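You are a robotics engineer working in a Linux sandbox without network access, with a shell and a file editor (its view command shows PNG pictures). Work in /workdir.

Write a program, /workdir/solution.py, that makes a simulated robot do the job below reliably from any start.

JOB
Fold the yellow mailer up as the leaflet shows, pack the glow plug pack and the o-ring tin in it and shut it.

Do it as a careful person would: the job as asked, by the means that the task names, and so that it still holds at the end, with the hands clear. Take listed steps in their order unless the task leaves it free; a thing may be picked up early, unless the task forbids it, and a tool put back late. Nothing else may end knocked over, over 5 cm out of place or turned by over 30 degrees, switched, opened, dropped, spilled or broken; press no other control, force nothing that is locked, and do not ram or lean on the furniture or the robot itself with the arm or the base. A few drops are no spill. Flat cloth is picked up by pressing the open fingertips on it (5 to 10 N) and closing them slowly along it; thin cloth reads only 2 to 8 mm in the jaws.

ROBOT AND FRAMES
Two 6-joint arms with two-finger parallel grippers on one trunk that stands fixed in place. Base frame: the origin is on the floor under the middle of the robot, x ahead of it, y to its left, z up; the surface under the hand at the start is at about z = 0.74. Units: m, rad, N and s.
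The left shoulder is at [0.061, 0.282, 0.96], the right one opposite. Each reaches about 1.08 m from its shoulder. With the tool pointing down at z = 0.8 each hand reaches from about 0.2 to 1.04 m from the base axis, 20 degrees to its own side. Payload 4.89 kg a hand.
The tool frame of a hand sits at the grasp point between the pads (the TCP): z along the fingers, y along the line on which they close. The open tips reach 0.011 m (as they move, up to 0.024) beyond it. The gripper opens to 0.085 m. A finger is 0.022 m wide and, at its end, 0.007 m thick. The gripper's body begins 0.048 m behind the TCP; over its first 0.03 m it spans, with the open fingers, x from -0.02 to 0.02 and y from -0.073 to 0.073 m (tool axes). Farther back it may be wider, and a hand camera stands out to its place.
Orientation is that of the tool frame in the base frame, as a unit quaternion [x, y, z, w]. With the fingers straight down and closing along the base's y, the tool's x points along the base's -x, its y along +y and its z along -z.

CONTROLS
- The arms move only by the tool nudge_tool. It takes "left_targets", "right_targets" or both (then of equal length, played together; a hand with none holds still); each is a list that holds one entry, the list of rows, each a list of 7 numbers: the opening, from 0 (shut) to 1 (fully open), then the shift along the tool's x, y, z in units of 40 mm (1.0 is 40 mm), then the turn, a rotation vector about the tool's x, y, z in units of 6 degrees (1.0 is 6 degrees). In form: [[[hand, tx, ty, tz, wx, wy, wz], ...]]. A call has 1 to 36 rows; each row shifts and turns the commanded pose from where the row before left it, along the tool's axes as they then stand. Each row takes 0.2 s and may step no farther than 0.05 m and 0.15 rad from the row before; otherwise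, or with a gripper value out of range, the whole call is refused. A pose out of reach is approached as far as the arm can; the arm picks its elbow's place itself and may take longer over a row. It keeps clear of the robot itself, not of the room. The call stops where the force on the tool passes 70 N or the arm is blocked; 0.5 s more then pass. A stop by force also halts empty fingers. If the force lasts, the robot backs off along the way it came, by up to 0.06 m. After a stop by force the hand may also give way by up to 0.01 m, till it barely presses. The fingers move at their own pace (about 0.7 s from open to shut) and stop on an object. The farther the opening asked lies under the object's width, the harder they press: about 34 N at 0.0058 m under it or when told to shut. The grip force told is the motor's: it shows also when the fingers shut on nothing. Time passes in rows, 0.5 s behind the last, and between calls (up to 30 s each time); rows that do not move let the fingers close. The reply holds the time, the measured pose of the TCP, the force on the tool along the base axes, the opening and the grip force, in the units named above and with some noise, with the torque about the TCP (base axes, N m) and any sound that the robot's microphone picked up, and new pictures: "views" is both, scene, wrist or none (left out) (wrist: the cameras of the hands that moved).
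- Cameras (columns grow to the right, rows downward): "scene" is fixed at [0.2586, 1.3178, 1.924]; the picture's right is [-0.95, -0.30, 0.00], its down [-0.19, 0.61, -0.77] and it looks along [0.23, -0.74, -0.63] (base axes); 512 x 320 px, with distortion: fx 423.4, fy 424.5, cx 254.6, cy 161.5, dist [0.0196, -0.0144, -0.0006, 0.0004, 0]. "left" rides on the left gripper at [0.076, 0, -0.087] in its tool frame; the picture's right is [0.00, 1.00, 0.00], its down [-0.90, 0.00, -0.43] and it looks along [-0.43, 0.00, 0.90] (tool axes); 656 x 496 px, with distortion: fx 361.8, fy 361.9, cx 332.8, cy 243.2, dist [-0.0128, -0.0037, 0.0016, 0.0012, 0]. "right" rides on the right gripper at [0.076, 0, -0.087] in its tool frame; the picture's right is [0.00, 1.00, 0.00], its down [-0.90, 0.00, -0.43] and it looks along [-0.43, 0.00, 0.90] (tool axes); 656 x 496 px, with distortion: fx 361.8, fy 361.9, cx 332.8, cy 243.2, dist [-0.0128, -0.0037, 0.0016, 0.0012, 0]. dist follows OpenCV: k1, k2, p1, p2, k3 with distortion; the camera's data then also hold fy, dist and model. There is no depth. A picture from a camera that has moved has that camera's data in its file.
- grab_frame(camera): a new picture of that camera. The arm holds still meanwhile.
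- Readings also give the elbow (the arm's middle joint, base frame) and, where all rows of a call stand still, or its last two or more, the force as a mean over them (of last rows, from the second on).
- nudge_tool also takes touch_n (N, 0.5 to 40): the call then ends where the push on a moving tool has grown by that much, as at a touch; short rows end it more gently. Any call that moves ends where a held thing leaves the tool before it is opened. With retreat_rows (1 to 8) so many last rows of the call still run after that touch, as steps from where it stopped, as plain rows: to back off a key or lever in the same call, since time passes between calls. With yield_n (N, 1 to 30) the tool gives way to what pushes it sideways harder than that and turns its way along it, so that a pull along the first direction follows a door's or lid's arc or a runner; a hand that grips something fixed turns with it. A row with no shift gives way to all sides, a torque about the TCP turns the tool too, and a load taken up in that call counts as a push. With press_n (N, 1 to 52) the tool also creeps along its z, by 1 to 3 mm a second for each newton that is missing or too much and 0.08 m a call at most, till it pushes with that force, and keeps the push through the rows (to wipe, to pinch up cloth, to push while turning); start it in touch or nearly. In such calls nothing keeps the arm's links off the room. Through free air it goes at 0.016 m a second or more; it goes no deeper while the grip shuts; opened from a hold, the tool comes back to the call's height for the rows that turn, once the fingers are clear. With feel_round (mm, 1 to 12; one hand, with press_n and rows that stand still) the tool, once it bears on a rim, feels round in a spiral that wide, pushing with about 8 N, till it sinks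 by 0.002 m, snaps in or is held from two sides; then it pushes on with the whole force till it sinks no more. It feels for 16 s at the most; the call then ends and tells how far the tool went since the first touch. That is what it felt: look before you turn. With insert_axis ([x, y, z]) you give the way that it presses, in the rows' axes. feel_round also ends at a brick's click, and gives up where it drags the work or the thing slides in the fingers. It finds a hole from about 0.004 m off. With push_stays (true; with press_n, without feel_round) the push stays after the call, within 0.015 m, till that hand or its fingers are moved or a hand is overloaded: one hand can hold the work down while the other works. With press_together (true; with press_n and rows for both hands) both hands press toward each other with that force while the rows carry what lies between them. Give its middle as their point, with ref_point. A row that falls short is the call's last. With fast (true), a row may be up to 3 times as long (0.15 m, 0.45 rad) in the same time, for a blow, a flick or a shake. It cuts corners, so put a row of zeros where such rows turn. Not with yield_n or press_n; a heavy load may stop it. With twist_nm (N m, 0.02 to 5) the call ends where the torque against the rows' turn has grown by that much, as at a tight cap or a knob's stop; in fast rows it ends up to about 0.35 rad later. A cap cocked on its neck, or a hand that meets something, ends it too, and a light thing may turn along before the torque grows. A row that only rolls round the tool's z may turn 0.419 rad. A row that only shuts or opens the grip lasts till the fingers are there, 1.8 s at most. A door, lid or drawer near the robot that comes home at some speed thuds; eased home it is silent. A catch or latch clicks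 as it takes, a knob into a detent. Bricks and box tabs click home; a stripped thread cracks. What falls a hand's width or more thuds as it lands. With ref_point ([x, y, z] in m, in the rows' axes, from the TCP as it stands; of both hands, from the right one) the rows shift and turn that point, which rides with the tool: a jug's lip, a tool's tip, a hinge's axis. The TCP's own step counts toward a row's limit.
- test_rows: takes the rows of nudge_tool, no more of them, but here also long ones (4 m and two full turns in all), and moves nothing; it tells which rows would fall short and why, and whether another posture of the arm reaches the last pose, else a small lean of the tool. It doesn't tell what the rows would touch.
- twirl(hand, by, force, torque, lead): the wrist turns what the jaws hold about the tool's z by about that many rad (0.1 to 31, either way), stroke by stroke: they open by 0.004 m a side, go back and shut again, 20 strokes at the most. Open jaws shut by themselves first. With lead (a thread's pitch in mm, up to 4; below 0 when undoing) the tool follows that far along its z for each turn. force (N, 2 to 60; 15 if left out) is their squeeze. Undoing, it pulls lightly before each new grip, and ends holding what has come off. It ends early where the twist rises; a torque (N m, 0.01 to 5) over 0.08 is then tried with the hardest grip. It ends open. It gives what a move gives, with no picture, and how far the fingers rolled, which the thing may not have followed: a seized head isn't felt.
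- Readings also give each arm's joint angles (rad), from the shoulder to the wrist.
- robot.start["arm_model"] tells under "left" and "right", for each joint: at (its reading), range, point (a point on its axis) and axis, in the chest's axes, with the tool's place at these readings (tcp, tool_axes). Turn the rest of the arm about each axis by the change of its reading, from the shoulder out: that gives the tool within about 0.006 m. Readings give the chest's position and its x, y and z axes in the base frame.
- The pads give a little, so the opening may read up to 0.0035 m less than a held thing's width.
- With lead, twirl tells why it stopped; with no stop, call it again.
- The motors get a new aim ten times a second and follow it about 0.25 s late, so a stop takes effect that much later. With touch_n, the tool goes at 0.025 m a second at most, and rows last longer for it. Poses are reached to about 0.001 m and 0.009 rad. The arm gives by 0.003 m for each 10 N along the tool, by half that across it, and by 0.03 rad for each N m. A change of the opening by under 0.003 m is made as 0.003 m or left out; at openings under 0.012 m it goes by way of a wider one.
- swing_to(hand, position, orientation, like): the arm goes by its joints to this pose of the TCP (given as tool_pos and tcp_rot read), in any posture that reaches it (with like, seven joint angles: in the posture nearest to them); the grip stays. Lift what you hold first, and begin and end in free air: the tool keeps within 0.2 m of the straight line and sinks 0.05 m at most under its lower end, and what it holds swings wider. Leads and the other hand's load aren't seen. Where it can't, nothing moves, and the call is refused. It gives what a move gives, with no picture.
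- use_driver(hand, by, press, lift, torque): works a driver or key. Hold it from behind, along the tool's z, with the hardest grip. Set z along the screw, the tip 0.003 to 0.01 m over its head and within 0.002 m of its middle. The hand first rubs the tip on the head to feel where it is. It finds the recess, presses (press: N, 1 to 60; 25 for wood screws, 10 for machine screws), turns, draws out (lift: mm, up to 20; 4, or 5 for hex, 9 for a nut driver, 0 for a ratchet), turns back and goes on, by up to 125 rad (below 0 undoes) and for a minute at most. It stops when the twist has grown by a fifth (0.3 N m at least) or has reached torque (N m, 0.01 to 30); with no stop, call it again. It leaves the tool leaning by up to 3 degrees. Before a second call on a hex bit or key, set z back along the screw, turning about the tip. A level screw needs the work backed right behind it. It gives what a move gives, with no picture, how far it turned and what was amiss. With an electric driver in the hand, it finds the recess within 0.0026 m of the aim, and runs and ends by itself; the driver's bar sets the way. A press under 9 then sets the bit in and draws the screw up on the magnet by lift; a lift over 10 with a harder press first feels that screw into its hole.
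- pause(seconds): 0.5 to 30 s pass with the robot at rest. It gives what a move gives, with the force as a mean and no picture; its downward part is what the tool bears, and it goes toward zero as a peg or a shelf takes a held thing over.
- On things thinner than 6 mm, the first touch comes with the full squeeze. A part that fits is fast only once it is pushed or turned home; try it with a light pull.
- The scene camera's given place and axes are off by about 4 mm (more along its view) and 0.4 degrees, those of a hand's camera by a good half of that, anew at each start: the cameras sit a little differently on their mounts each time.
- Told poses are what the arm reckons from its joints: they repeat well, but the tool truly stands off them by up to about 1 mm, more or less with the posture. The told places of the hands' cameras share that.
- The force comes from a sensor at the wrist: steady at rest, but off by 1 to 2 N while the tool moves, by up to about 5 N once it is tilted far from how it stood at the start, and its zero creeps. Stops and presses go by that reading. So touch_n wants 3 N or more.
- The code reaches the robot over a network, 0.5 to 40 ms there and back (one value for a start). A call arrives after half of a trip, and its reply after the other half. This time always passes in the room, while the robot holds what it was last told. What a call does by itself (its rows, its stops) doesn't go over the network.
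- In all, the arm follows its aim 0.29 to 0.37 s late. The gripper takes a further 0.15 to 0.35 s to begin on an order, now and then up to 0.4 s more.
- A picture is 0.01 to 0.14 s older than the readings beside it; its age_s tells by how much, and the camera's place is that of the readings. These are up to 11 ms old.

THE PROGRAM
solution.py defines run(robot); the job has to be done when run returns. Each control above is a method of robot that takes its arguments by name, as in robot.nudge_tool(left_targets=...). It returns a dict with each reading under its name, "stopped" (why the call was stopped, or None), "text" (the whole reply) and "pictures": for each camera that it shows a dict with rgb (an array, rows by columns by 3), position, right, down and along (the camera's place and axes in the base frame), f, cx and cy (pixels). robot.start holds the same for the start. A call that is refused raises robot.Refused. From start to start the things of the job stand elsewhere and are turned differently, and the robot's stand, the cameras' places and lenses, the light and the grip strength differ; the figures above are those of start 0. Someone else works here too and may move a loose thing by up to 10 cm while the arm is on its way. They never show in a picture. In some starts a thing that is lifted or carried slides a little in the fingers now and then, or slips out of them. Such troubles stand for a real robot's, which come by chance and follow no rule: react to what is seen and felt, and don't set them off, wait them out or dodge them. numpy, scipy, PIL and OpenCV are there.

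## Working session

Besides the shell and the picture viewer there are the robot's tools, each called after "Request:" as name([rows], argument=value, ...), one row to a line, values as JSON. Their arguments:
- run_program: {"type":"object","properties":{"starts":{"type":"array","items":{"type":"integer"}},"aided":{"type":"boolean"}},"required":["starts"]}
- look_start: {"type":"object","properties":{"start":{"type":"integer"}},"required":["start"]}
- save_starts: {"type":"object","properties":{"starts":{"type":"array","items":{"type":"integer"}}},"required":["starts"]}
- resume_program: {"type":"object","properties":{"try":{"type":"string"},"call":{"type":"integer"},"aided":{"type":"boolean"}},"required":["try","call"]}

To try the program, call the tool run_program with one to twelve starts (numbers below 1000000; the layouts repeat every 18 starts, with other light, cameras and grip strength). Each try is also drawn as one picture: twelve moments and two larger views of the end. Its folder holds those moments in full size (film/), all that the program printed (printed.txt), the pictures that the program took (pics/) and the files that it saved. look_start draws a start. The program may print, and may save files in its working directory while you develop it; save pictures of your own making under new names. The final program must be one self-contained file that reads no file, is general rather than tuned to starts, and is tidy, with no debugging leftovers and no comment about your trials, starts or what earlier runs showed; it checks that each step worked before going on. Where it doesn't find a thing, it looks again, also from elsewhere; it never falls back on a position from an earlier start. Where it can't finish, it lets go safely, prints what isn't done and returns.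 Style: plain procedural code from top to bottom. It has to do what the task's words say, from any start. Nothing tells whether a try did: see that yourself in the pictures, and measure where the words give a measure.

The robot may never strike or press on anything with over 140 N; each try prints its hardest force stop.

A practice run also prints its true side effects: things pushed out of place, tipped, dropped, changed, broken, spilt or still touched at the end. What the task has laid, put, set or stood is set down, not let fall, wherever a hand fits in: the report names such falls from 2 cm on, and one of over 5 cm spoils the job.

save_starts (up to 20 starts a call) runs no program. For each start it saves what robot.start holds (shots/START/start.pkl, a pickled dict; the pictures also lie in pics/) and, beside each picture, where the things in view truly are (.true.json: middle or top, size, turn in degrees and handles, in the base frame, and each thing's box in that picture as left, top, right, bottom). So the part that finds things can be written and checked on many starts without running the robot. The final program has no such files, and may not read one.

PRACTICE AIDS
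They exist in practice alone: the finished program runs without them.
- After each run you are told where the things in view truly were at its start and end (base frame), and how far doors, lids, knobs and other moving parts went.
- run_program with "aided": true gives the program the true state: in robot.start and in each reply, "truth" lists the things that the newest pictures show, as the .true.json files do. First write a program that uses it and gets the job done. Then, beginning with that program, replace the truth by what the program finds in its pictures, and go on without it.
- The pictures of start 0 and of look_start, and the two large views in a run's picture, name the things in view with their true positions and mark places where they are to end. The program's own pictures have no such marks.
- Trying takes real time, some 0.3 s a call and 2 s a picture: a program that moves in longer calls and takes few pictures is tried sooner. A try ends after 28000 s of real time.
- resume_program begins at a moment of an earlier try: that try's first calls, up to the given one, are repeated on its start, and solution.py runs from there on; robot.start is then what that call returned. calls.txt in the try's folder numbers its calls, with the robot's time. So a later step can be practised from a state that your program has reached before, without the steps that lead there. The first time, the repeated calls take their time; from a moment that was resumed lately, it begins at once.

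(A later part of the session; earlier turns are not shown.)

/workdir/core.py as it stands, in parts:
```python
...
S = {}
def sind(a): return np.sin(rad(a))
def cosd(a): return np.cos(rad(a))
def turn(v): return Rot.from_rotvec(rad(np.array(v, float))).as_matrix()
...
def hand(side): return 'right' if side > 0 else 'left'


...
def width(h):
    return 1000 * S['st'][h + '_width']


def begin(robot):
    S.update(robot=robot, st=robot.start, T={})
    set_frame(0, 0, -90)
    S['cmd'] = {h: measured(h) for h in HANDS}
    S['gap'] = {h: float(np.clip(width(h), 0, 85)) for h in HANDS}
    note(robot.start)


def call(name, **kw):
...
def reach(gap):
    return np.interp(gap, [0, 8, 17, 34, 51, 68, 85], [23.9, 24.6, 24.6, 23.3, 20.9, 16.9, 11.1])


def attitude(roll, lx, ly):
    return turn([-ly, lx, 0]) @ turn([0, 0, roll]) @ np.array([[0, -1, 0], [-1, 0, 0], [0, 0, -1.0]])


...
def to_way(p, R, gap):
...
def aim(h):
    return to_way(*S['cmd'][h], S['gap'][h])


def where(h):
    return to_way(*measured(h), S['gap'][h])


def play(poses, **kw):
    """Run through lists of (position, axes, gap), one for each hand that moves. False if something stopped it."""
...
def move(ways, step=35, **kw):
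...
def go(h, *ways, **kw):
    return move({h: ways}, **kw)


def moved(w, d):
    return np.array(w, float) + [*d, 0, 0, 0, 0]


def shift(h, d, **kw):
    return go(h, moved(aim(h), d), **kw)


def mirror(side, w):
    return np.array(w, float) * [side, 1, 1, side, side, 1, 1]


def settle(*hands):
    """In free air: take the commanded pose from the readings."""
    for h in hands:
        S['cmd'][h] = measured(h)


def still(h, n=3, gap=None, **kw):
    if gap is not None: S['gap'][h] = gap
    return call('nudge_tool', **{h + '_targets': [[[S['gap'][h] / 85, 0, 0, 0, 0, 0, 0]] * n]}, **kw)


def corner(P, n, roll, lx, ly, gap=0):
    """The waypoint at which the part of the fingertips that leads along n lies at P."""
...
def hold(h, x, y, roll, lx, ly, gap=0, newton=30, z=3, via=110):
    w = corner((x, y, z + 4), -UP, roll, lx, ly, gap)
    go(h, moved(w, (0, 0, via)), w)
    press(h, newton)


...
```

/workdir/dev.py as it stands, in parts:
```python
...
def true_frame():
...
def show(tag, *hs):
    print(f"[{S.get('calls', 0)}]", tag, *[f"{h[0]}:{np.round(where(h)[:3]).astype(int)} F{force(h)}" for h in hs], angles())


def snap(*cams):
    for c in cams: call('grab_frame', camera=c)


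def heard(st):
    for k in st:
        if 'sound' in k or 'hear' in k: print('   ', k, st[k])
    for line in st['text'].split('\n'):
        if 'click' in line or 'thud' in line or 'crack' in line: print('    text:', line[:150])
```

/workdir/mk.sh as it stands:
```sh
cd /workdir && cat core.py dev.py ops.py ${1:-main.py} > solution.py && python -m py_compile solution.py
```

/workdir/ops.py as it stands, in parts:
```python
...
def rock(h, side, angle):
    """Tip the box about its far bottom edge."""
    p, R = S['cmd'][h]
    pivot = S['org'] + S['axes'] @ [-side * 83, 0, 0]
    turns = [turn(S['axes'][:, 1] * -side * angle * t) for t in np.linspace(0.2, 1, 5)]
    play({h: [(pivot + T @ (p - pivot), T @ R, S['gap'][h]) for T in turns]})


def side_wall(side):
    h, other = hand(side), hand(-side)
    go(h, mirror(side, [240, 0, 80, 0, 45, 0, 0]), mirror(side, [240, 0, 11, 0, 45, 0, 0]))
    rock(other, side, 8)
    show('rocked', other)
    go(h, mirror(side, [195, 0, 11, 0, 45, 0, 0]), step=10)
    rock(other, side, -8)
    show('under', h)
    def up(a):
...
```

Request:
resume_program(try="022_start16", call=103, aided=true)

```text
start 16: the program ran to its end; ended at 240 s after 10 calls; force stops 0; side effects: spares mailer right back ear is still touched; picture: runs/023_start16/film.png
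truly, at the start (base frame, m): yellow mailer middle [0.612, 0.0, 0.741], turned -89.0 degrees; glow plug pack middle [0.701, 0.25, 0.748], turned -83.0 degrees; yellow mailer inside top [0.616, 0.0, 0.743], turned -89.0 degrees; o-ring tin middle [0.539, -0.286, 0.748], turned -61.0 degrees; yellow mailer left inner wall middle [0.608, 0.178, 0.741], turned to -0.0 degrees (shut 90.0, open 0.0); yellow mailer left wall top middle [0.609, 0.146, 0.741], turned to -0.0 degrees (shut 90.0, open 0.0); yellow mailer left front ear middle [0.531, 0.101, 0.741], turned to -0.0 degrees (shut 90.0, open 0.0); yellow mailer right inner wall middle [0.616, -0.178, 0.741], turned to -0.0 degrees (shut 90.0, open 0.0); yellow mailer left outer wall middle [0.61, 0.113, 0.741], turned to -0.0 degrees (shut 90.0, open 0.0); yellow mailer right wall top middle [0.616, -0.146, 0.741], turned to -0.0 degrees (shut 90.0, open 0.0); yellow mailer right back ear middle [0.694, -0.101, 0.741], turned to 0.0 degrees (shut 90.0, open 0.0); yellow mailer right outer wall middle [0.615, -0.113, 0.741], turned to -0.0 degrees (shut 90.0, open 0.0); yellow mailer left back ear middle [0.69, 0.104, 0.741], turned to 0.0 degrees (shut 90.0, open 0.0); yellow mailer front wall middle [0.532, -0.002, 0.741], turned to 0.0 degrees (shut 90.0, open 0.0); yellow mailer right lid wing middle [0.775, -0.09, 0.741], turned to 0.0 degrees (shut 90.0, open 0.0); yellow mailer right front ear middle [0.535, -0.104, 0.741], turned to -0.0 degrees (shut 90.0, open 0.0)
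truly, at the end (base frame, m): yellow mailer middle [0.514, 0.002, 0.742], turned -87.0 degrees; glow plug pack middle [0.701, 0.25, 0.748], turned -83.0 degrees; yellow mailer inside top [0.518, 0.002, 0.743], turned -87.0 degrees; yellow mailer right back ear middle [0.548, -0.076, 0.77], turned to 89.8 degrees (shut 90.0, open 0.0); yellow mailer right front ear middle [0.489, -0.081, 0.77], turned to 86.0 degrees (shut 90.0, open 0.0); yellow mailer right outer wall middle [0.521, -0.111, 0.742], turned to 0.9 degrees (shut 90.0, open 0.0); yellow mailer left lid wing middle [0.563, 0.099, 0.851], turned to 0.0 degrees (shut 90.0, open 0.0); yellow mailer left wall top middle [0.51, 0.082, 0.801], turned to 88.0 degrees (shut 90.0, open 0.0); yellow mailer right wall top middle [0.523, -0.143, 0.743], turned to 0.1 degrees (shut 90.0, open 0.0); yellow mailer right lid wing middle [0.574, -0.088, 0.851], turned to 0.0 degrees (shut 90.0, open 0.0); yellow mailer back wall middle [0.566, 0.005, 0.771], turned to 88.9 degrees (shut 90.0, open 0.0); yellow mailer left inner wall middle [0.51, 0.079, 0.772], turned to 91.3 degrees (shut 90.0, open 0.0); yellow mailer left outer wall middle [0.51, 0.086, 0.771], turned to 89.5 degrees (shut 90.0, open 0.0); yellow mailer left front ear middle [0.48, 0.081, 0.77], turned to 89.4 degrees (shut 90.0, open 0.0); yellow mailer lid middle [0.568, 0.005, 0.85], turned to -0.4 degrees (shut 90.0, open 0.0); yellow mailer right inner wall middle [0.524, -0.175, 0.743], turned to -0.0 degrees (shut 90.0, open 0.0)
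truly, parts that move: yellow mailer left inner wall turns from 90 (shut) to 0 (open) degrees: -0 at the start, -0 to 109.3 on the way, 91.3 at the end; yellow mailer left wall top turns from 90 (shut) to 0 (open) degrees: -0 at the start, -0 to 90.7 on the way, 88 at the end; yellow mailer left front ear turns from 90 (shut) to 0 (open) degrees: -0 at the start, -0 to 90 on the way, 89.4 at the end; yellow mailer right inner wall turns from 90 (shut) to 0 (open) degrees: -0 at the start, -0 to -0 on the way, -0 at the end; yellow mailer left outer wall turns from 90 (shut) to 0 (open) degrees: -0 at the start, -0 to 90.4 on the way, 89.5 at the end; yellow mailer right wall top turns from 90 (shut) to 0 (open) degrees: -0 at the start, -0 to 0.1 on the way, 0.1 at the end; yellow mailer right back ear turns from 90 (shut) to 0 (open) degrees: 0 at the start, 0 to 90.5 on the way, 89.8 at the end; yellow mailer right outer wall turns from 90 (shut) to 0 (open) degrees: -0 at the start, -0 to 7.5 on the way, 0.9 at the end
clock: 230.3/left_tool_pos: [0.5064, 0.0807, 0.7824]/left_tcp_rot: [-0.032, 0.993, -0.002, 0.112]/left_contact_force: [0.1, -3.3,  ... .55, 0.0, 2.084, 2.939, 1.689, 0.365]/right_elbow: [0.258, -0.3189, 1.3231]/left joints allow a turn about the tool's z of: [3.491, -2.443]/chest position: [-0.0002, -0.0002, 0.9598]/chest axes: [[1.0, 0.0, 0.0002], [0.0, 1.0, 0.0001], [-0.0002, -0.0001, 1.0]]
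clock: 231.7/left_tool_pos: [0.5067, 0.0822, 0.7821]/left_tcp_rot: [-0.031, 0.993, -0.001, 0.112]/left_contact_force: [0.6, -3.2,  ... .55, 0.0, 2.084, 2.939, 1.688, 0.363]/right_elbow: [0.258, -0.3189, 1.3231]/left joints allow a turn about the tool's z of: [3.491, -2.443]/chest position: [-0.0002, -0.0001, 0.9598]/chest axes: [[1.0, 0.0, 0.0002], [0.0, 1.0, 0.0001], [-0.0002, -0.0001, 1.0]]
[4] free bw=89 fw=83 lfe=89 liw=105 low=90 lwt=74 rbe=90 rfe=86 |d[0. 0.] -1 t0
[5] z66 l:[-80   3  66] F[ 0.4 -0.3  0.4] bw=89 fw=83 lfe=89 liw=104 low=90 lwt=76 rbe=90 rfe=86 |d[0. 0.] -1 t0
    heard click
    text: heard: click
[6] z64 l:[-80   3  65] F[0.8 0.4 2.8] bw=89 fw=85 lfe=89 liw=99 low=90 lwt=80 rbe=90 rfe=86 |d[0. 0.] -1 t0
[7] z62 l:[-80   3  65] F[-0.  -0.3  6.4] bw=89 fw=88 lfe=90 liw=99 low=90 lwt=80 rbe=90 rfe=86 |d[0. 0.] -1 t0
[8] z60 l:[-79   3  65] F[ 0.3 -1.1 10.3] bw=89 fw=88 lfe=90 liw=96 low=90 lwt=84 rbe=90 rfe=86 |d[0. 0.] -1 t0
[9] z58 l:[-79   3  64] F[ 0.2 -4.3 15.3] bw=89 fw=88 lfe=90 liw=91 low=90 lwt=88 rbe=90 rfe=86 |d[0. 0.] -1 t0
[10] up bw=89 fw=88 lfe=89 liw=91 low=90 lwt=88 rbe=90 rfe=86 |d[0. 0.] -1 t0
```

```bash
cd /workdir && tail -32 runs/022_start16/calls.txt | tr '\n' ';'
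```

```text
81 193.2 s grab_frame;82 194.0 s nudge_tool;83 195.6 s nudge_tool;84 196.8 s nudge_tool;85 196.8 s grab_frame;86 201.0 s nudge_tool;87 202.6 s nudge_tool;88 204.2 s nudge_tool;89 205.4 s nudge_tool;90 207.0 s nudge_tool;91 208.2 s nudge_tool;92 209.6 s nudge_tool;93 211.1 s nudge_tool;94 212.7 s nudge_tool;95 214.3 s nudge_tool;96 218.9 s nudge_tool;97 222.3 s nudge_tool;98 222.3 s grab_frame;99 222.3 s grab_frame;100 225.1 s nudge_tool;101 228.1 s nudge_tool;102 228.1 s grab_frame;103 228.1 s grab_frame;104 229.5 s nudge_tool;105 231.4 s nudge_tool;106 234.1 s nudge_tool;107 235.8 s nudge_tool;108 237.6 s nudge_tool;109 237.6 s grab_frame;110 237.7 s grab_frame;111 239.7 s nudge_tool;112 239.7 s grab_frame;
```

```bash
cd /workdir && python - <<'E'
s=open('ops.py').read()
i=s.index('def side_wall')
s=s[:i]+'''def jaws(side, inner, outer, z):
    return mirror(side, [(inner + outer) / 2, 3, z, 0, 0, -13, outer - inner])


def grip_side(side):
    h = hand(side)
    go(h, jaws(side, 62, 98, 90), jaws(side, 62, 98, 22))
    go(h, jaws(side, 80, 80, 22))
    still(h)
    shift(h, (0, 0, -3))
    show(f'gripped {width(h):.1f}', h)


def let_go(h, gap, rise=90):
    w = aim(h)
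    shift(h, (0, 0, where(h)[2] - w[2]))
    still(h, 4, gap=gap)
    settle(h)
    shift(h, -rise * (S['axes'].T @ S['cmd'][h][1][:, 2]))


def side_wall(side):
    h, other = hand(side), hand(-side)
    go(h, mirror(side, [240, 0, 100, 0, 45, 0, 0]), mirror(side, [240, 0, 11, 0, 45, 0, 0]))
    rock(other, side, 8)
    go(h, mirror(side, [195, 0, 11, 0, 45, 0, 0]), step=10)
    rock(other, side, -8)
    show('under', h)
    def up(a):
        n = np.array([-sind(a), 0, cosd(a)])
        return mirror(side, corner(np.array([83.3 + 105 * cosd(a), -8, 1.4 + 105 * sind(a)]) - 1.4 * n, n, 0, np.interp(a, [20, 90], [45, 15]), np.interp(a, [20, 60], [0, -13])))
    def over(t):
        n = np.array([-cosd(t), 0, -sind(t)])
        P = np.array([83.3 - 6.9 * sind(t / 2), -8, 60.4 + 6.9 * cosd(t / 2)]) + 38 * np.array([-sind(t), 0, cosd(t)]) - 1.4 * n
        return mirror(side, corner(P, n, 0, np.interp(t, [0, 60], [15, 0]), -13, np.interp(t, [20, 70], [0, 55])))
    go(h, *[up(a) for a in range(15, 91, 5)], step=12)
    go(h, *[over(t) for t in range(10, 81, 10)], step=5)
    show('over', h)
    go(h, *[jaws(side, *w) for w in ((46, 101, 66), (46, 101, 50), (46, 87, 45), (48, 86, 20), (58, 85.5, 18))], step=4)
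    show('in', h)
    go(h, *[jaws(side, inner, 85, 18) for inner in (62, 66, 70, 74, 77, 77, 77, 77)])
    show(f'pinch {width(h):.1f}', h)
    for z in (13, 9, 5):
        go(h, jaws(side, 77, 85, z), step=1.5)
        show(f'pull {width(h):.1f}', h)
    let_go(h, 36, 60)
    go(h, *[jaws(side, 80, 80, 76)] * 4, jaws(side, 80, 80, 66))
    go(h, jaws(side, 80, 80, 57), step=1.5)
    show('pressed', h)
    go(h, jaws(side, 80, 80, 90))
'''
open('ops.py','w').write(s)
s=open('dev.py').read()
s=s[:s.index('def heard')]+'''def heard(st):
    if 'heard' in st: print('    heard', st['heard'])
'''
open('dev.py','w').write(s)
E
cat > t1.py <<'E'


def run(robot):
    begin(robot); snap('scene'); true_frame()
    S['gap'].update(left=0, right=0)
    grip_side(-1)
    let_go('right', 34)
    show('free')
    side_wall(1)
    let_go('left', 36)
    move({'left': [[-200, -50, 150, 0, 0, 0, 85]], 'right': [[200, -50, 150, 0, 0, 0, 85]]})
    snap('scene'); show('end')
E
sh mk.sh t1.py
```

```text
(no output)
```

Request:
resume_program(try="023_start16", call=113, aided=true)

```text
start 16: the program ran to its end; ended at 289 s after 30 calls; force stops 0; side effects: none; picture: runs/024_start16/film.png
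truly, at the start (base frame, m): yellow mailer middle [0.612, 0.0, 0.741], turned -89.0 degrees; glow plug pack middle [0.701, 0.25, 0.748], turned -83.0 degrees; yellow mailer inside top [0.616, 0.0, 0.743], turned -89.0 degrees; o-ring tin middle [0.539, -0.286, 0.748], turned -61.0 degrees; yellow mailer left inner wall middle [0.608, 0.178, 0.741], turned to -0.0 degrees (shut 90.0, open 0.0); yellow mailer left wall top middle [0.609, 0.146, 0.741], turned to -0.0 degrees (shut 90.0, open 0.0); yellow mailer left front ear middle [0.531, 0.101, 0.741], turned to -0.0 degrees (shut 90.0, open 0.0); yellow mailer right inner wall middle [0.616, -0.178, 0.741], turned to -0.0 degrees (shut 90.0, open 0.0); yellow mailer left outer wall middle [0.61, 0.113, 0.741], turned to -0.0 degrees (shut 90.0, open 0.0); yellow mailer right wall top middle [0.616, -0.146, 0.741], turned to -0.0 degrees (shut 90.0, open 0.0); yellow mailer right back ear middle [0.694, -0.101, 0.741], turned to 0.0 degrees (shut 90.0, open 0.0); yellow mailer right outer wall middle [0.615, -0.113, 0.741], turned to -0.0 degrees (shut 90.0, open 0.0); yellow mailer left back ear middle [0.69, 0.104, 0.741], turned to 0.0 degrees (shut 90.0, open 0.0); yellow mailer front wall middle [0.532, -0.002, 0.741], turned to 0.0 degrees (shut 90.0, open 0.0); yellow mailer right lid wing middle [0.775, -0.09, 0.741], turned to 0.0 degrees (shut 90.0, open 0.0); yellow mailer right front ear middle [0.535, -0.104, 0.741], turned to -0.0 degrees (shut 90.0, open 0.0)
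truly, at the end (base frame, m): yellow mailer middle [0.515, 0.001, 0.741], turned -87.0 degrees; glow plug pack middle [0.701, 0.25, 0.748], turned -83.0 degrees; yellow mailer inside top [0.519, 0.002, 0.743], turned -87.0 degrees; o-ring tin middle [0.539, -0.287, 0.748], turned -61.0 degrees; yellow mailer right lid wing middle [0.573, -0.089, 0.851], turned to 0.0 degrees (shut 90.0, open 0.0); yellow mailer left lid wing middle [0.562, 0.098, 0.851], turned to 0.0 degrees (shut 90.0, open 0.0); yellow mailer right wall top middle [0.52, -0.079, 0.8], turned to 94.4 degrees (shut 90.0, open 0.0); yellow mailer left wall top middle [0.51, 0.082, 0.801], turned to 87.3 degrees (shut 90.0, open 0.0); yellow mailer right front ear middle [0.49, -0.08, 0.77], turned to 89.4 degrees (shut 90.0, open 0.0); yellow mailer right outer wall middle [0.52, -0.082, 0.771], turned to 89.5 degrees (shut 90.0, open 0.0); yellow mailer left front ear middle [0.481, 0.08, 0.77], turned to 89.4 degrees (shut 90.0, open 0.0); yellow mailer left outer wall middle [0.51, 0.085, 0.771], turned to 89.5 degrees (shut 90.0, open 0.0); yellow mailer right inner wall middle [0.519, -0.075, 0.771], turned to 84.8 degrees (shut 90.0, open 0.0); yellow mailer left inner wall middle [0.51, 0.078, 0.772], turned to 92.0 degrees (shut 90.0, open 0.0); yellow mailer right back ear middle [0.549, -0.077, 0.77], turned to 89.4 degrees (shut 90.0, open 0.0); yellow mailer tuck flap middle [0.569, 0.005, 0.926], turned to 1.1 degrees (shut 90.0, open 0.0)
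truly, parts that move: yellow mailer left inner wall turns from 90 (shut) to 0 (open) degrees: -0 at the start, -0 to 109.3 on the way, 92 at the end; yellow mailer left wall top turns from 90 (shut) to 0 (open) degrees: -0 at the start, -0 to 90.7 on the way, 87.3 at the end; yellow mailer left front ear turns from 90 (shut) to 0 (open) degrees: -0 at the start, -0 to 89.7 on the way, 89.4 at the end; yellow mailer right inner wall turns from 90 (shut) to 0 (open) degrees: -0 at the start, -0 to 102.4 on the way, 84.8 at the end; yellow mailer left outer wall turns from 90 (shut) to 0 (open) degrees: -0 at the start, -0 to 90.2 on the way, 89.5 at the end; yellow mailer right wall top turns from 90 (shut) to 0 (open) degrees: -0 at the start, -0 to 99.2 on the way, 94.4 at the end; yellow mailer right back ear turns from 90 (shut) to 0 (open) degrees: 0 at the start, 0 to 90.3 on the way, 89.4 at the end; yellow mailer right outer wall turns from 90 (shut) to 0 (open) degrees: -0 at the start, -0 to 90.3 on the way, 89.5 at the end
[5] gripped 9.7 l:[-80   3  23] F[-3.6 -1.8  6.4] bw=89 fw=88 lfe=90 liw=92 low=90 lwt=88 rbe=90 rfe=86 |d[0. 0.] -0 t0
[8] free bw=89 fw=88 lfe=90 liw=92 low=90 lwt=88 rbe=82 rfe=86 |d[1.1 0.9] 1 t0
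[12] under r:[195  -1   7] F[ 0.2  0.4 -0.9] bw=89 fw=88 lfe=90 liw=92 low=90 lwt=88 rbe=82 rfe=86 riw=5 row=10 rwt=5 |d[1.1 0.9] -0 t1
[14] over r:[75  3 72] F[-0.1 -0.6  0.9] fw=88 lfe=89 liw=92 low=90 lwt=88 rbe=90 rfe=90 riw=12 row=90 rwt=69 bw~=89 |d[1.1 0.9] -0 t0
[15] in r:[71  2 15] F[-1.8  1.1  2.9] bw=89 fw=88 lfe=90 liw=92 low=90 lwt=88 rbe=90 rfe=90 riw=59 row=90 rwt=99 |d[0.1 1. ] -0 t0
[16] pinch 9.7 r:[81  3 14] F[-0.   1.   0.7] bw=89 fw=89 lfe=90 liw=92 low=90 lwt=89 rbe=90 rfe=90 riw=102 row=90 rwt=78 lid~=-2 |d[1.1 0.9] -0 t0
    heard click
[17] pull 9.7 r:[81  2 11] F[ 0.8 -0.3  5.5] bw=89 fw=89 lfe=90 liw=92 low=90 lwt=89 rbe=90 rfe=90 riw=100 row=90 rwt=80 |d[1.1 0.9] -0 t0
[18] pull 9.7 r:[81  3  7] F[ 0.3 -0.   5.3] bw=89 fw=89 lfe=90 liw=92 low=90 lwt=89 rbe=90 rfe=90 riw=100 row=90 rwt=81 |d[1.1 0.9] -0 t0
[19] pull 9.4 r:[81  2  5] F[ 0.5 -0.6 10.1] bw=89 fw=89 lfe=90 liw=92 low=90 lwt=89 rbe=90 rfe=90 riw=100 row=90 rwt=81 |d[1.1 0.9] -0 t0
[24] pressed r:[80  3 64] F[-0.1 -3.5 24.6] bw=89 fw=89 lfe=89 liw=92 low=90 lwt=89 rbe=90 rfe=90 riw=85 row=90 rwt=94 |d[1.1 0.9] -0 t0
[30] end lfe=89 liw=92 low=90 lwt=87 rbe=89 rfe=89 riw=85 row=90 rwt=94 bw~=89 |d[1.1 0.9] -0 t0
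```

```bash
cd /workdir && tail -1 runs/024_start16/calls.txt && python - <<'E'
s=open('ops.py').read()
s=s.replace('''    still(h, 4, gap=gap)
    settle(h)
    shift(h, -rise * (S['axes'].T @ S['cmd'][h][1][:, 2]))
''','''    still(h, 4, gap=gap)
    shift(h, -rise * (S['axes'].T @ S['cmd'][h][1][:, 2]))
    settle(h)
''')
s=s.replace('''    for z in (13, 9, 5):
        go(h, jaws(side, 77, 85, z), step=1.5)
        show(f'pull {width(h):.1f}', h)
''','''    go(h, jaws(side, 77, 85, 9), step=1.5)
''').replace("jaws(side, 80, 80, 57)","jaws(side, 80, 80, 58.5)")
s+='''

def at_flap(side, f, gap, up=0, y=52):
    """The hand of this side on the tuck flap, which is bent forward by f."""
    R = turn([f, 0, 0]) @ turn([0, side * 20, 0]) @ attitude(side * 90, 0, 0)
    tip = np.array([0, y, 160]) + turn([f, 0, 0]) @ [side * 0.36 * up, 0, 12 + up]
    return S['org'] + S['axes'] @ (tip - R[:, 2] * reach(gap)), S['axes'] @ R, gap


def grip_flap(side):
    h = hand(side)
    go(h, to_way(*at_flap(side, 0, 50, 70)), to_way(*at_flap(side, 0, 50)))
    go(h, to_way(*at_flap(side, 0, 0)), step=1)
    still(h)
    show(f'gripped {width(h):.1f}', h)


def wing(side):
    h = hand(side)
    def way(e, r):
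        n = np.array([-sind(e), -cosd(e), 0])
        return mirror(side, corner(np.array([72 + r * cosd(e), 52 - r * sind(e), 132]) - 1.4 * n, n, 0, 50, 0))
    path = [way(e, r) for e, r in ((0, 40), (20, 40), (40, 40), (60, 40), (80, 40), (105, 32), (120, 36), (135, 39), (150, 40))]
    first = moved(path[0], (0, 25, 0))
    go(h, moved(first, (side * 70, 0, 30)), first)
    go(h, *path[:3], step=6)
    show('wing', h)
    go(h, *path[3:], step=6)
    call('pause', seconds=6)
    show('wing', h)
    go(h, *path[-2:3:-1], step=8)
    go(h, mirror(side, [125, 20, 150, 0, 50, 0, 0]), mirror(side, [185, 20, 185, 0, 50, 0, 0]))
    show('  rest')


def bend_flap(side):
    h, other = hand(side), hand(-side)
    hold(other, -side * 81, -32, -side * 0, -side * 45, 0, newton=18, z=62, via=50)
    show('held', other)
    play({h: [at_flap(side, f, 0) for f in range(5, 66, 5)]})
    call('pause', seconds=4)
    show('bent', h, other); snap('scene')
    play({h: [at_flap(side, f, 0) for f in range(60, 34, -5)]})
    let_go(h, 40, 70)
    show('rest')
'''
open('ops.py','w').write(s)
E
cat > t1.py <<'E'


def run(robot):
    begin(robot); snap('scene'); true_frame()
    go('left', [-120, -50, 130, 0, 0, -13, 36])
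    grip_side(-1)
    shift('left', (0, 70, 0), step=10)
    let_go('left', 36)
    go('left', [-200, -30, 200, 0, -20, 0, 0])
    go('right', [150, 0, 260, 90, 20, 0, 50])
    snap('scene'); true_frame()
    grip_flap(1)
    wing(-1)
    let_go('right', 50, 70)
    go('right', [200, 40, 220, 0, 40, 0, 0])
    snap('scene'); show('x'); true_frame()
    go('left', [-150, 20, 260, -90, -20, 0, 50])
    grip_flap(-1)
    wing(1)
    go('right', [150, -32, 130, 0, 45, 0, 0])
    bend_flap(-1)
    snap('scene')
E
sh mk.sh t1.py
```

```text
143 288.7 s grab_frame
```

Request:
resume_program(try="024_start16", call=143, aided=true)

```text
start 16: the program ran to its end; ended at 385 s after 48 calls; force stops 0; side effects: spares mailer right roll is still touched; picture: runs/025_start16/film.png
truly, at the start (base frame, m): yellow mailer middle [0.612, 0.0, 0.741], turned -89.0 degrees; glow plug pack middle [0.701, 0.25, 0.748], turned -83.0 degrees; yellow mailer inside top [0.616, 0.0, 0.743], turned -89.0 degrees; o-ring tin middle [0.539, -0.286, 0.748], turned -61.0 degrees; yellow mailer left inner wall middle [0.608, 0.178, 0.741], turned to -0.0 degrees (shut 90.0, open 0.0); yellow mailer left wall top middle [0.609, 0.146, 0.741], turned to -0.0 degrees (shut 90.0, open 0.0); yellow mailer left front ear middle [0.531, 0.101, 0.741], turned to -0.0 degrees (shut 90.0, open 0.0); yellow mailer right inner wall middle [0.616, -0.178, 0.741], turned to -0.0 degrees (shut 90.0, open 0.0); yellow mailer left outer wall middle [0.61, 0.113, 0.741], turned to -0.0 degrees (shut 90.0, open 0.0); yellow mailer right wall top middle [0.616, -0.146, 0.741], turned to -0.0 degrees (shut 90.0, open 0.0); yellow mailer right back ear middle [0.694, -0.101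, 0.741], turned to 0.0 degrees (shut 90.0, open 0.0); yellow mailer right outer wall middle [0.615, -0.113, 0.741], turned to -0.0 degrees (shut 90.0, open 0.0); yellow mailer left back ear middle [0.69, 0.104, 0.741], turned to 0.0 degrees (shut 90.0, open 0.0); yellow mailer front wall middle [0.532, -0.002, 0.741], turned to 0.0 degrees (shut 90.0, open 0.0); yellow mailer right lid wing middle [0.775, -0.09, 0.741], turned to 0.0 degrees (shut 90.0, open 0.0); yellow mailer right front ear middle [0.535, -0.104, 0.741], turned to -0.0 degrees (shut 90.0, open 0.0)
truly, at the end (base frame, m): yellow mailer middle [0.585, 0.006, 0.742], turned -87.0 degrees; glow plug pack middle [0.701, 0.25, 0.748], turned -83.0 degrees; yellow mailer inside top [0.589, 0.007, 0.743], turned -87.0 degrees; o-ring tin middle [0.539, -0.287, 0.748], turned -61.0 degrees; yellow mailer right wall top middle [0.59, -0.074, 0.8], turned to 94.9 degrees (shut 90.0, open 0.0); yellow mailer right front ear middle [0.56, -0.075, 0.77], turned to 89.4 degrees (shut 90.0, open 0.0); yellow mailer right outer wall middle [0.59, -0.077, 0.771], turned to 89.5 degrees (shut 90.0, open 0.0); yellow mailer right inner wall middle [0.589, -0.07, 0.771], turned to 84.4 degrees (shut 90.0, open 0.0); yellow mailer right lid wing middle [0.62, -0.065, 0.851], turned to 87.3 degrees (shut 90.0, open 0.0); yellow mailer right back ear middle [0.619, -0.072, 0.77], turned to 89.4 degrees (shut 90.0, open 0.0); yellow mailer tuck flap middle [0.622, 0.008, 0.922], turned to 34.9 degrees (shut 90.0, open 0.0); yellow mailer front wall middle [0.533, 0.003, 0.771], turned to 89.5 degrees (shut 90.0, open 0.0); yellow mailer lid middle [0.637, 0.009, 0.851], turned to 0.4 degrees (shut 90.0, open 0.0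); yellow mailer back wall middle [0.637, 0.009, 0.771], turned to 89.5 degrees (shut 90.0, open 0.0); yellow mailer left lid wing middle [0.612, 0.081, 0.851], turned to 87.0 degrees (shut 90.0, open 0.0); yellow mailer left wall top middle [0.581, 0.086, 0.801], turned to 86.1 degrees (shut 90.0, open 0.0)
truly, parts that move: yellow mailer left inner wall turns from 90 (shut) to 0 (open) degrees: -0 at the start, -0 to 93.3 on the way, 93.2 at the end; yellow mailer left wall top turns from 90 (shut) to 0 (open) degrees: -0 at the start, -0 to 88.6 on the way, 86.1 at the end; yellow mailer left front ear turns from 90 (shut) to 0 (open) degrees: -0 at the start, -0 to 89.7 on the way, 89.4 at the end; yellow mailer right inner wall turns from 90 (shut) to 0 (open) degrees: -0 at the start, -0 to 102.4 on the way, 84.4 at the end; yellow mailer left outer wall turns from 90 (shut) to 0 (open) degrees: -0 at the start, -0 to 90.2 on the way, 89.5 at the end; yellow mailer right wall top turns from 90 (shut) to 0 (open) degrees: -0 at the start, -0 to 99.2 on the way, 94.9 at the end; yellow mailer right back ear turns from 90 (shut) to 0 (open) degrees: 0 at the start, 0 to 90.1 on the way, 89.4 at the end; yellow mailer right outer wall turns from 90 (shut) to 0 (open) degrees: -0 at the start, -0 to 90.3 on the way, 89.5 at the end
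[6] gripped 9.7 l:[-80   3  21] F[-1.2 -1.6  8.2] bw=89 fw=89 lfe=90 liw=93 low=90 lwt=87 rbe=89 rfe=89 riw=85 rwt=94 |d[0. 0.] 1 t0
[16] gripped 2.9 r:[  1  54 171] F[-0.1  0.2 -0.6] bw=89 fw=89 liw=93 low=90 lwt=86 rbe=89 riw=85 row=90 rwt=94 |d[0. 0.] -1 t0
[18] wing l:[-107   39  127] F[-3.8  2.5 -0.5] bw=90 lfe=89 liw=93 llw=37 low=90 lwt=86 rbe=89 riw=85 row=90 rwt=94 |d[ 0.9 -2.1] 0 t0
[20] wing l:[-42  20 127] F[-2.7  0.6  0.2] bw=90 fw=89 lfe=89 liw=93 llw=148 low=90 lwt=86 rbe=89 riw=85 rwt=94 |d[-0.1 -1. ] -1 t0
[22]   rest bw=90 fw=89 liw=93 llw=87 low=90 lwt=86 rbe=89 riw=85 row=90 rwt=94 |d[0. 0.] -1 t0
[27] x lfe=89 liw=93 llw=87 low=90 lwt=86 rbe=89 riw=85 row=90 rwt=94 bw~=87 |d[0. 0.] -1 t0
[31] gripped 2.9 l:[  0  53 172] F[-1.9  0.1  2.8] bw=90 liw=93 llw=87 low=90 lwt=86 rbe=89 riw=85 row=90 rwt=94 |d[-1.   0.1] -0 t0
[33] wing r:[108  39 128] F[ 0.5  2.1 -0.4] bw=90 liw=93 llw=87 lwt=86 rbe=89 rfe=89 riw=85 rlw=34 row=90 rwt=94 |d[-1.1 -0.9] -1 t0
[35] wing r:[ 43  20 128] F[ 0.2 -0.7 -0.8] bw=90 fw=89 llw=87 lwt=86 rbe=89 rfe=89 riw=85 rlw=149 row=90 rwt=94 |d[-1.1 -1.9] -0 t0
[37]   rest bw=90 liw=93 llw=87 low=90 lwt=86 rbe=89 riw=85 rlw=87 row=90 rwt=94 |d[-1.1 -0.9] -0 t0
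[40] held r:[ 68 -31  65] F[-1.  -3.2 19.2] bw=90 fw=89 llw=87 lwt=86 rbe=89 rfe=89 riw=84 rlw=87 row=90 rwt=95 |d[-1.1 -0.9] -0 t0
[42] bent l:[  1  40 166] F[-0.8 -1.1  0.1] r:[ 69 -30  65] F[-2.1  0.  18.5] bw=89 fw=90 llw=87 lwt=86 rbe=89 rfe=89 riw=84 rlw=87 row=90 rwt=95 tf=64 |d[-1.   0.1] -0 t0
[47] rest bw=90 fw=90 liw=93 llw=87 lwt=86 rbe=89 rfe=89 riw=84 rlw=87 row=90 rwt=95 tf=35 |d[0. 0.] -0 t0
```

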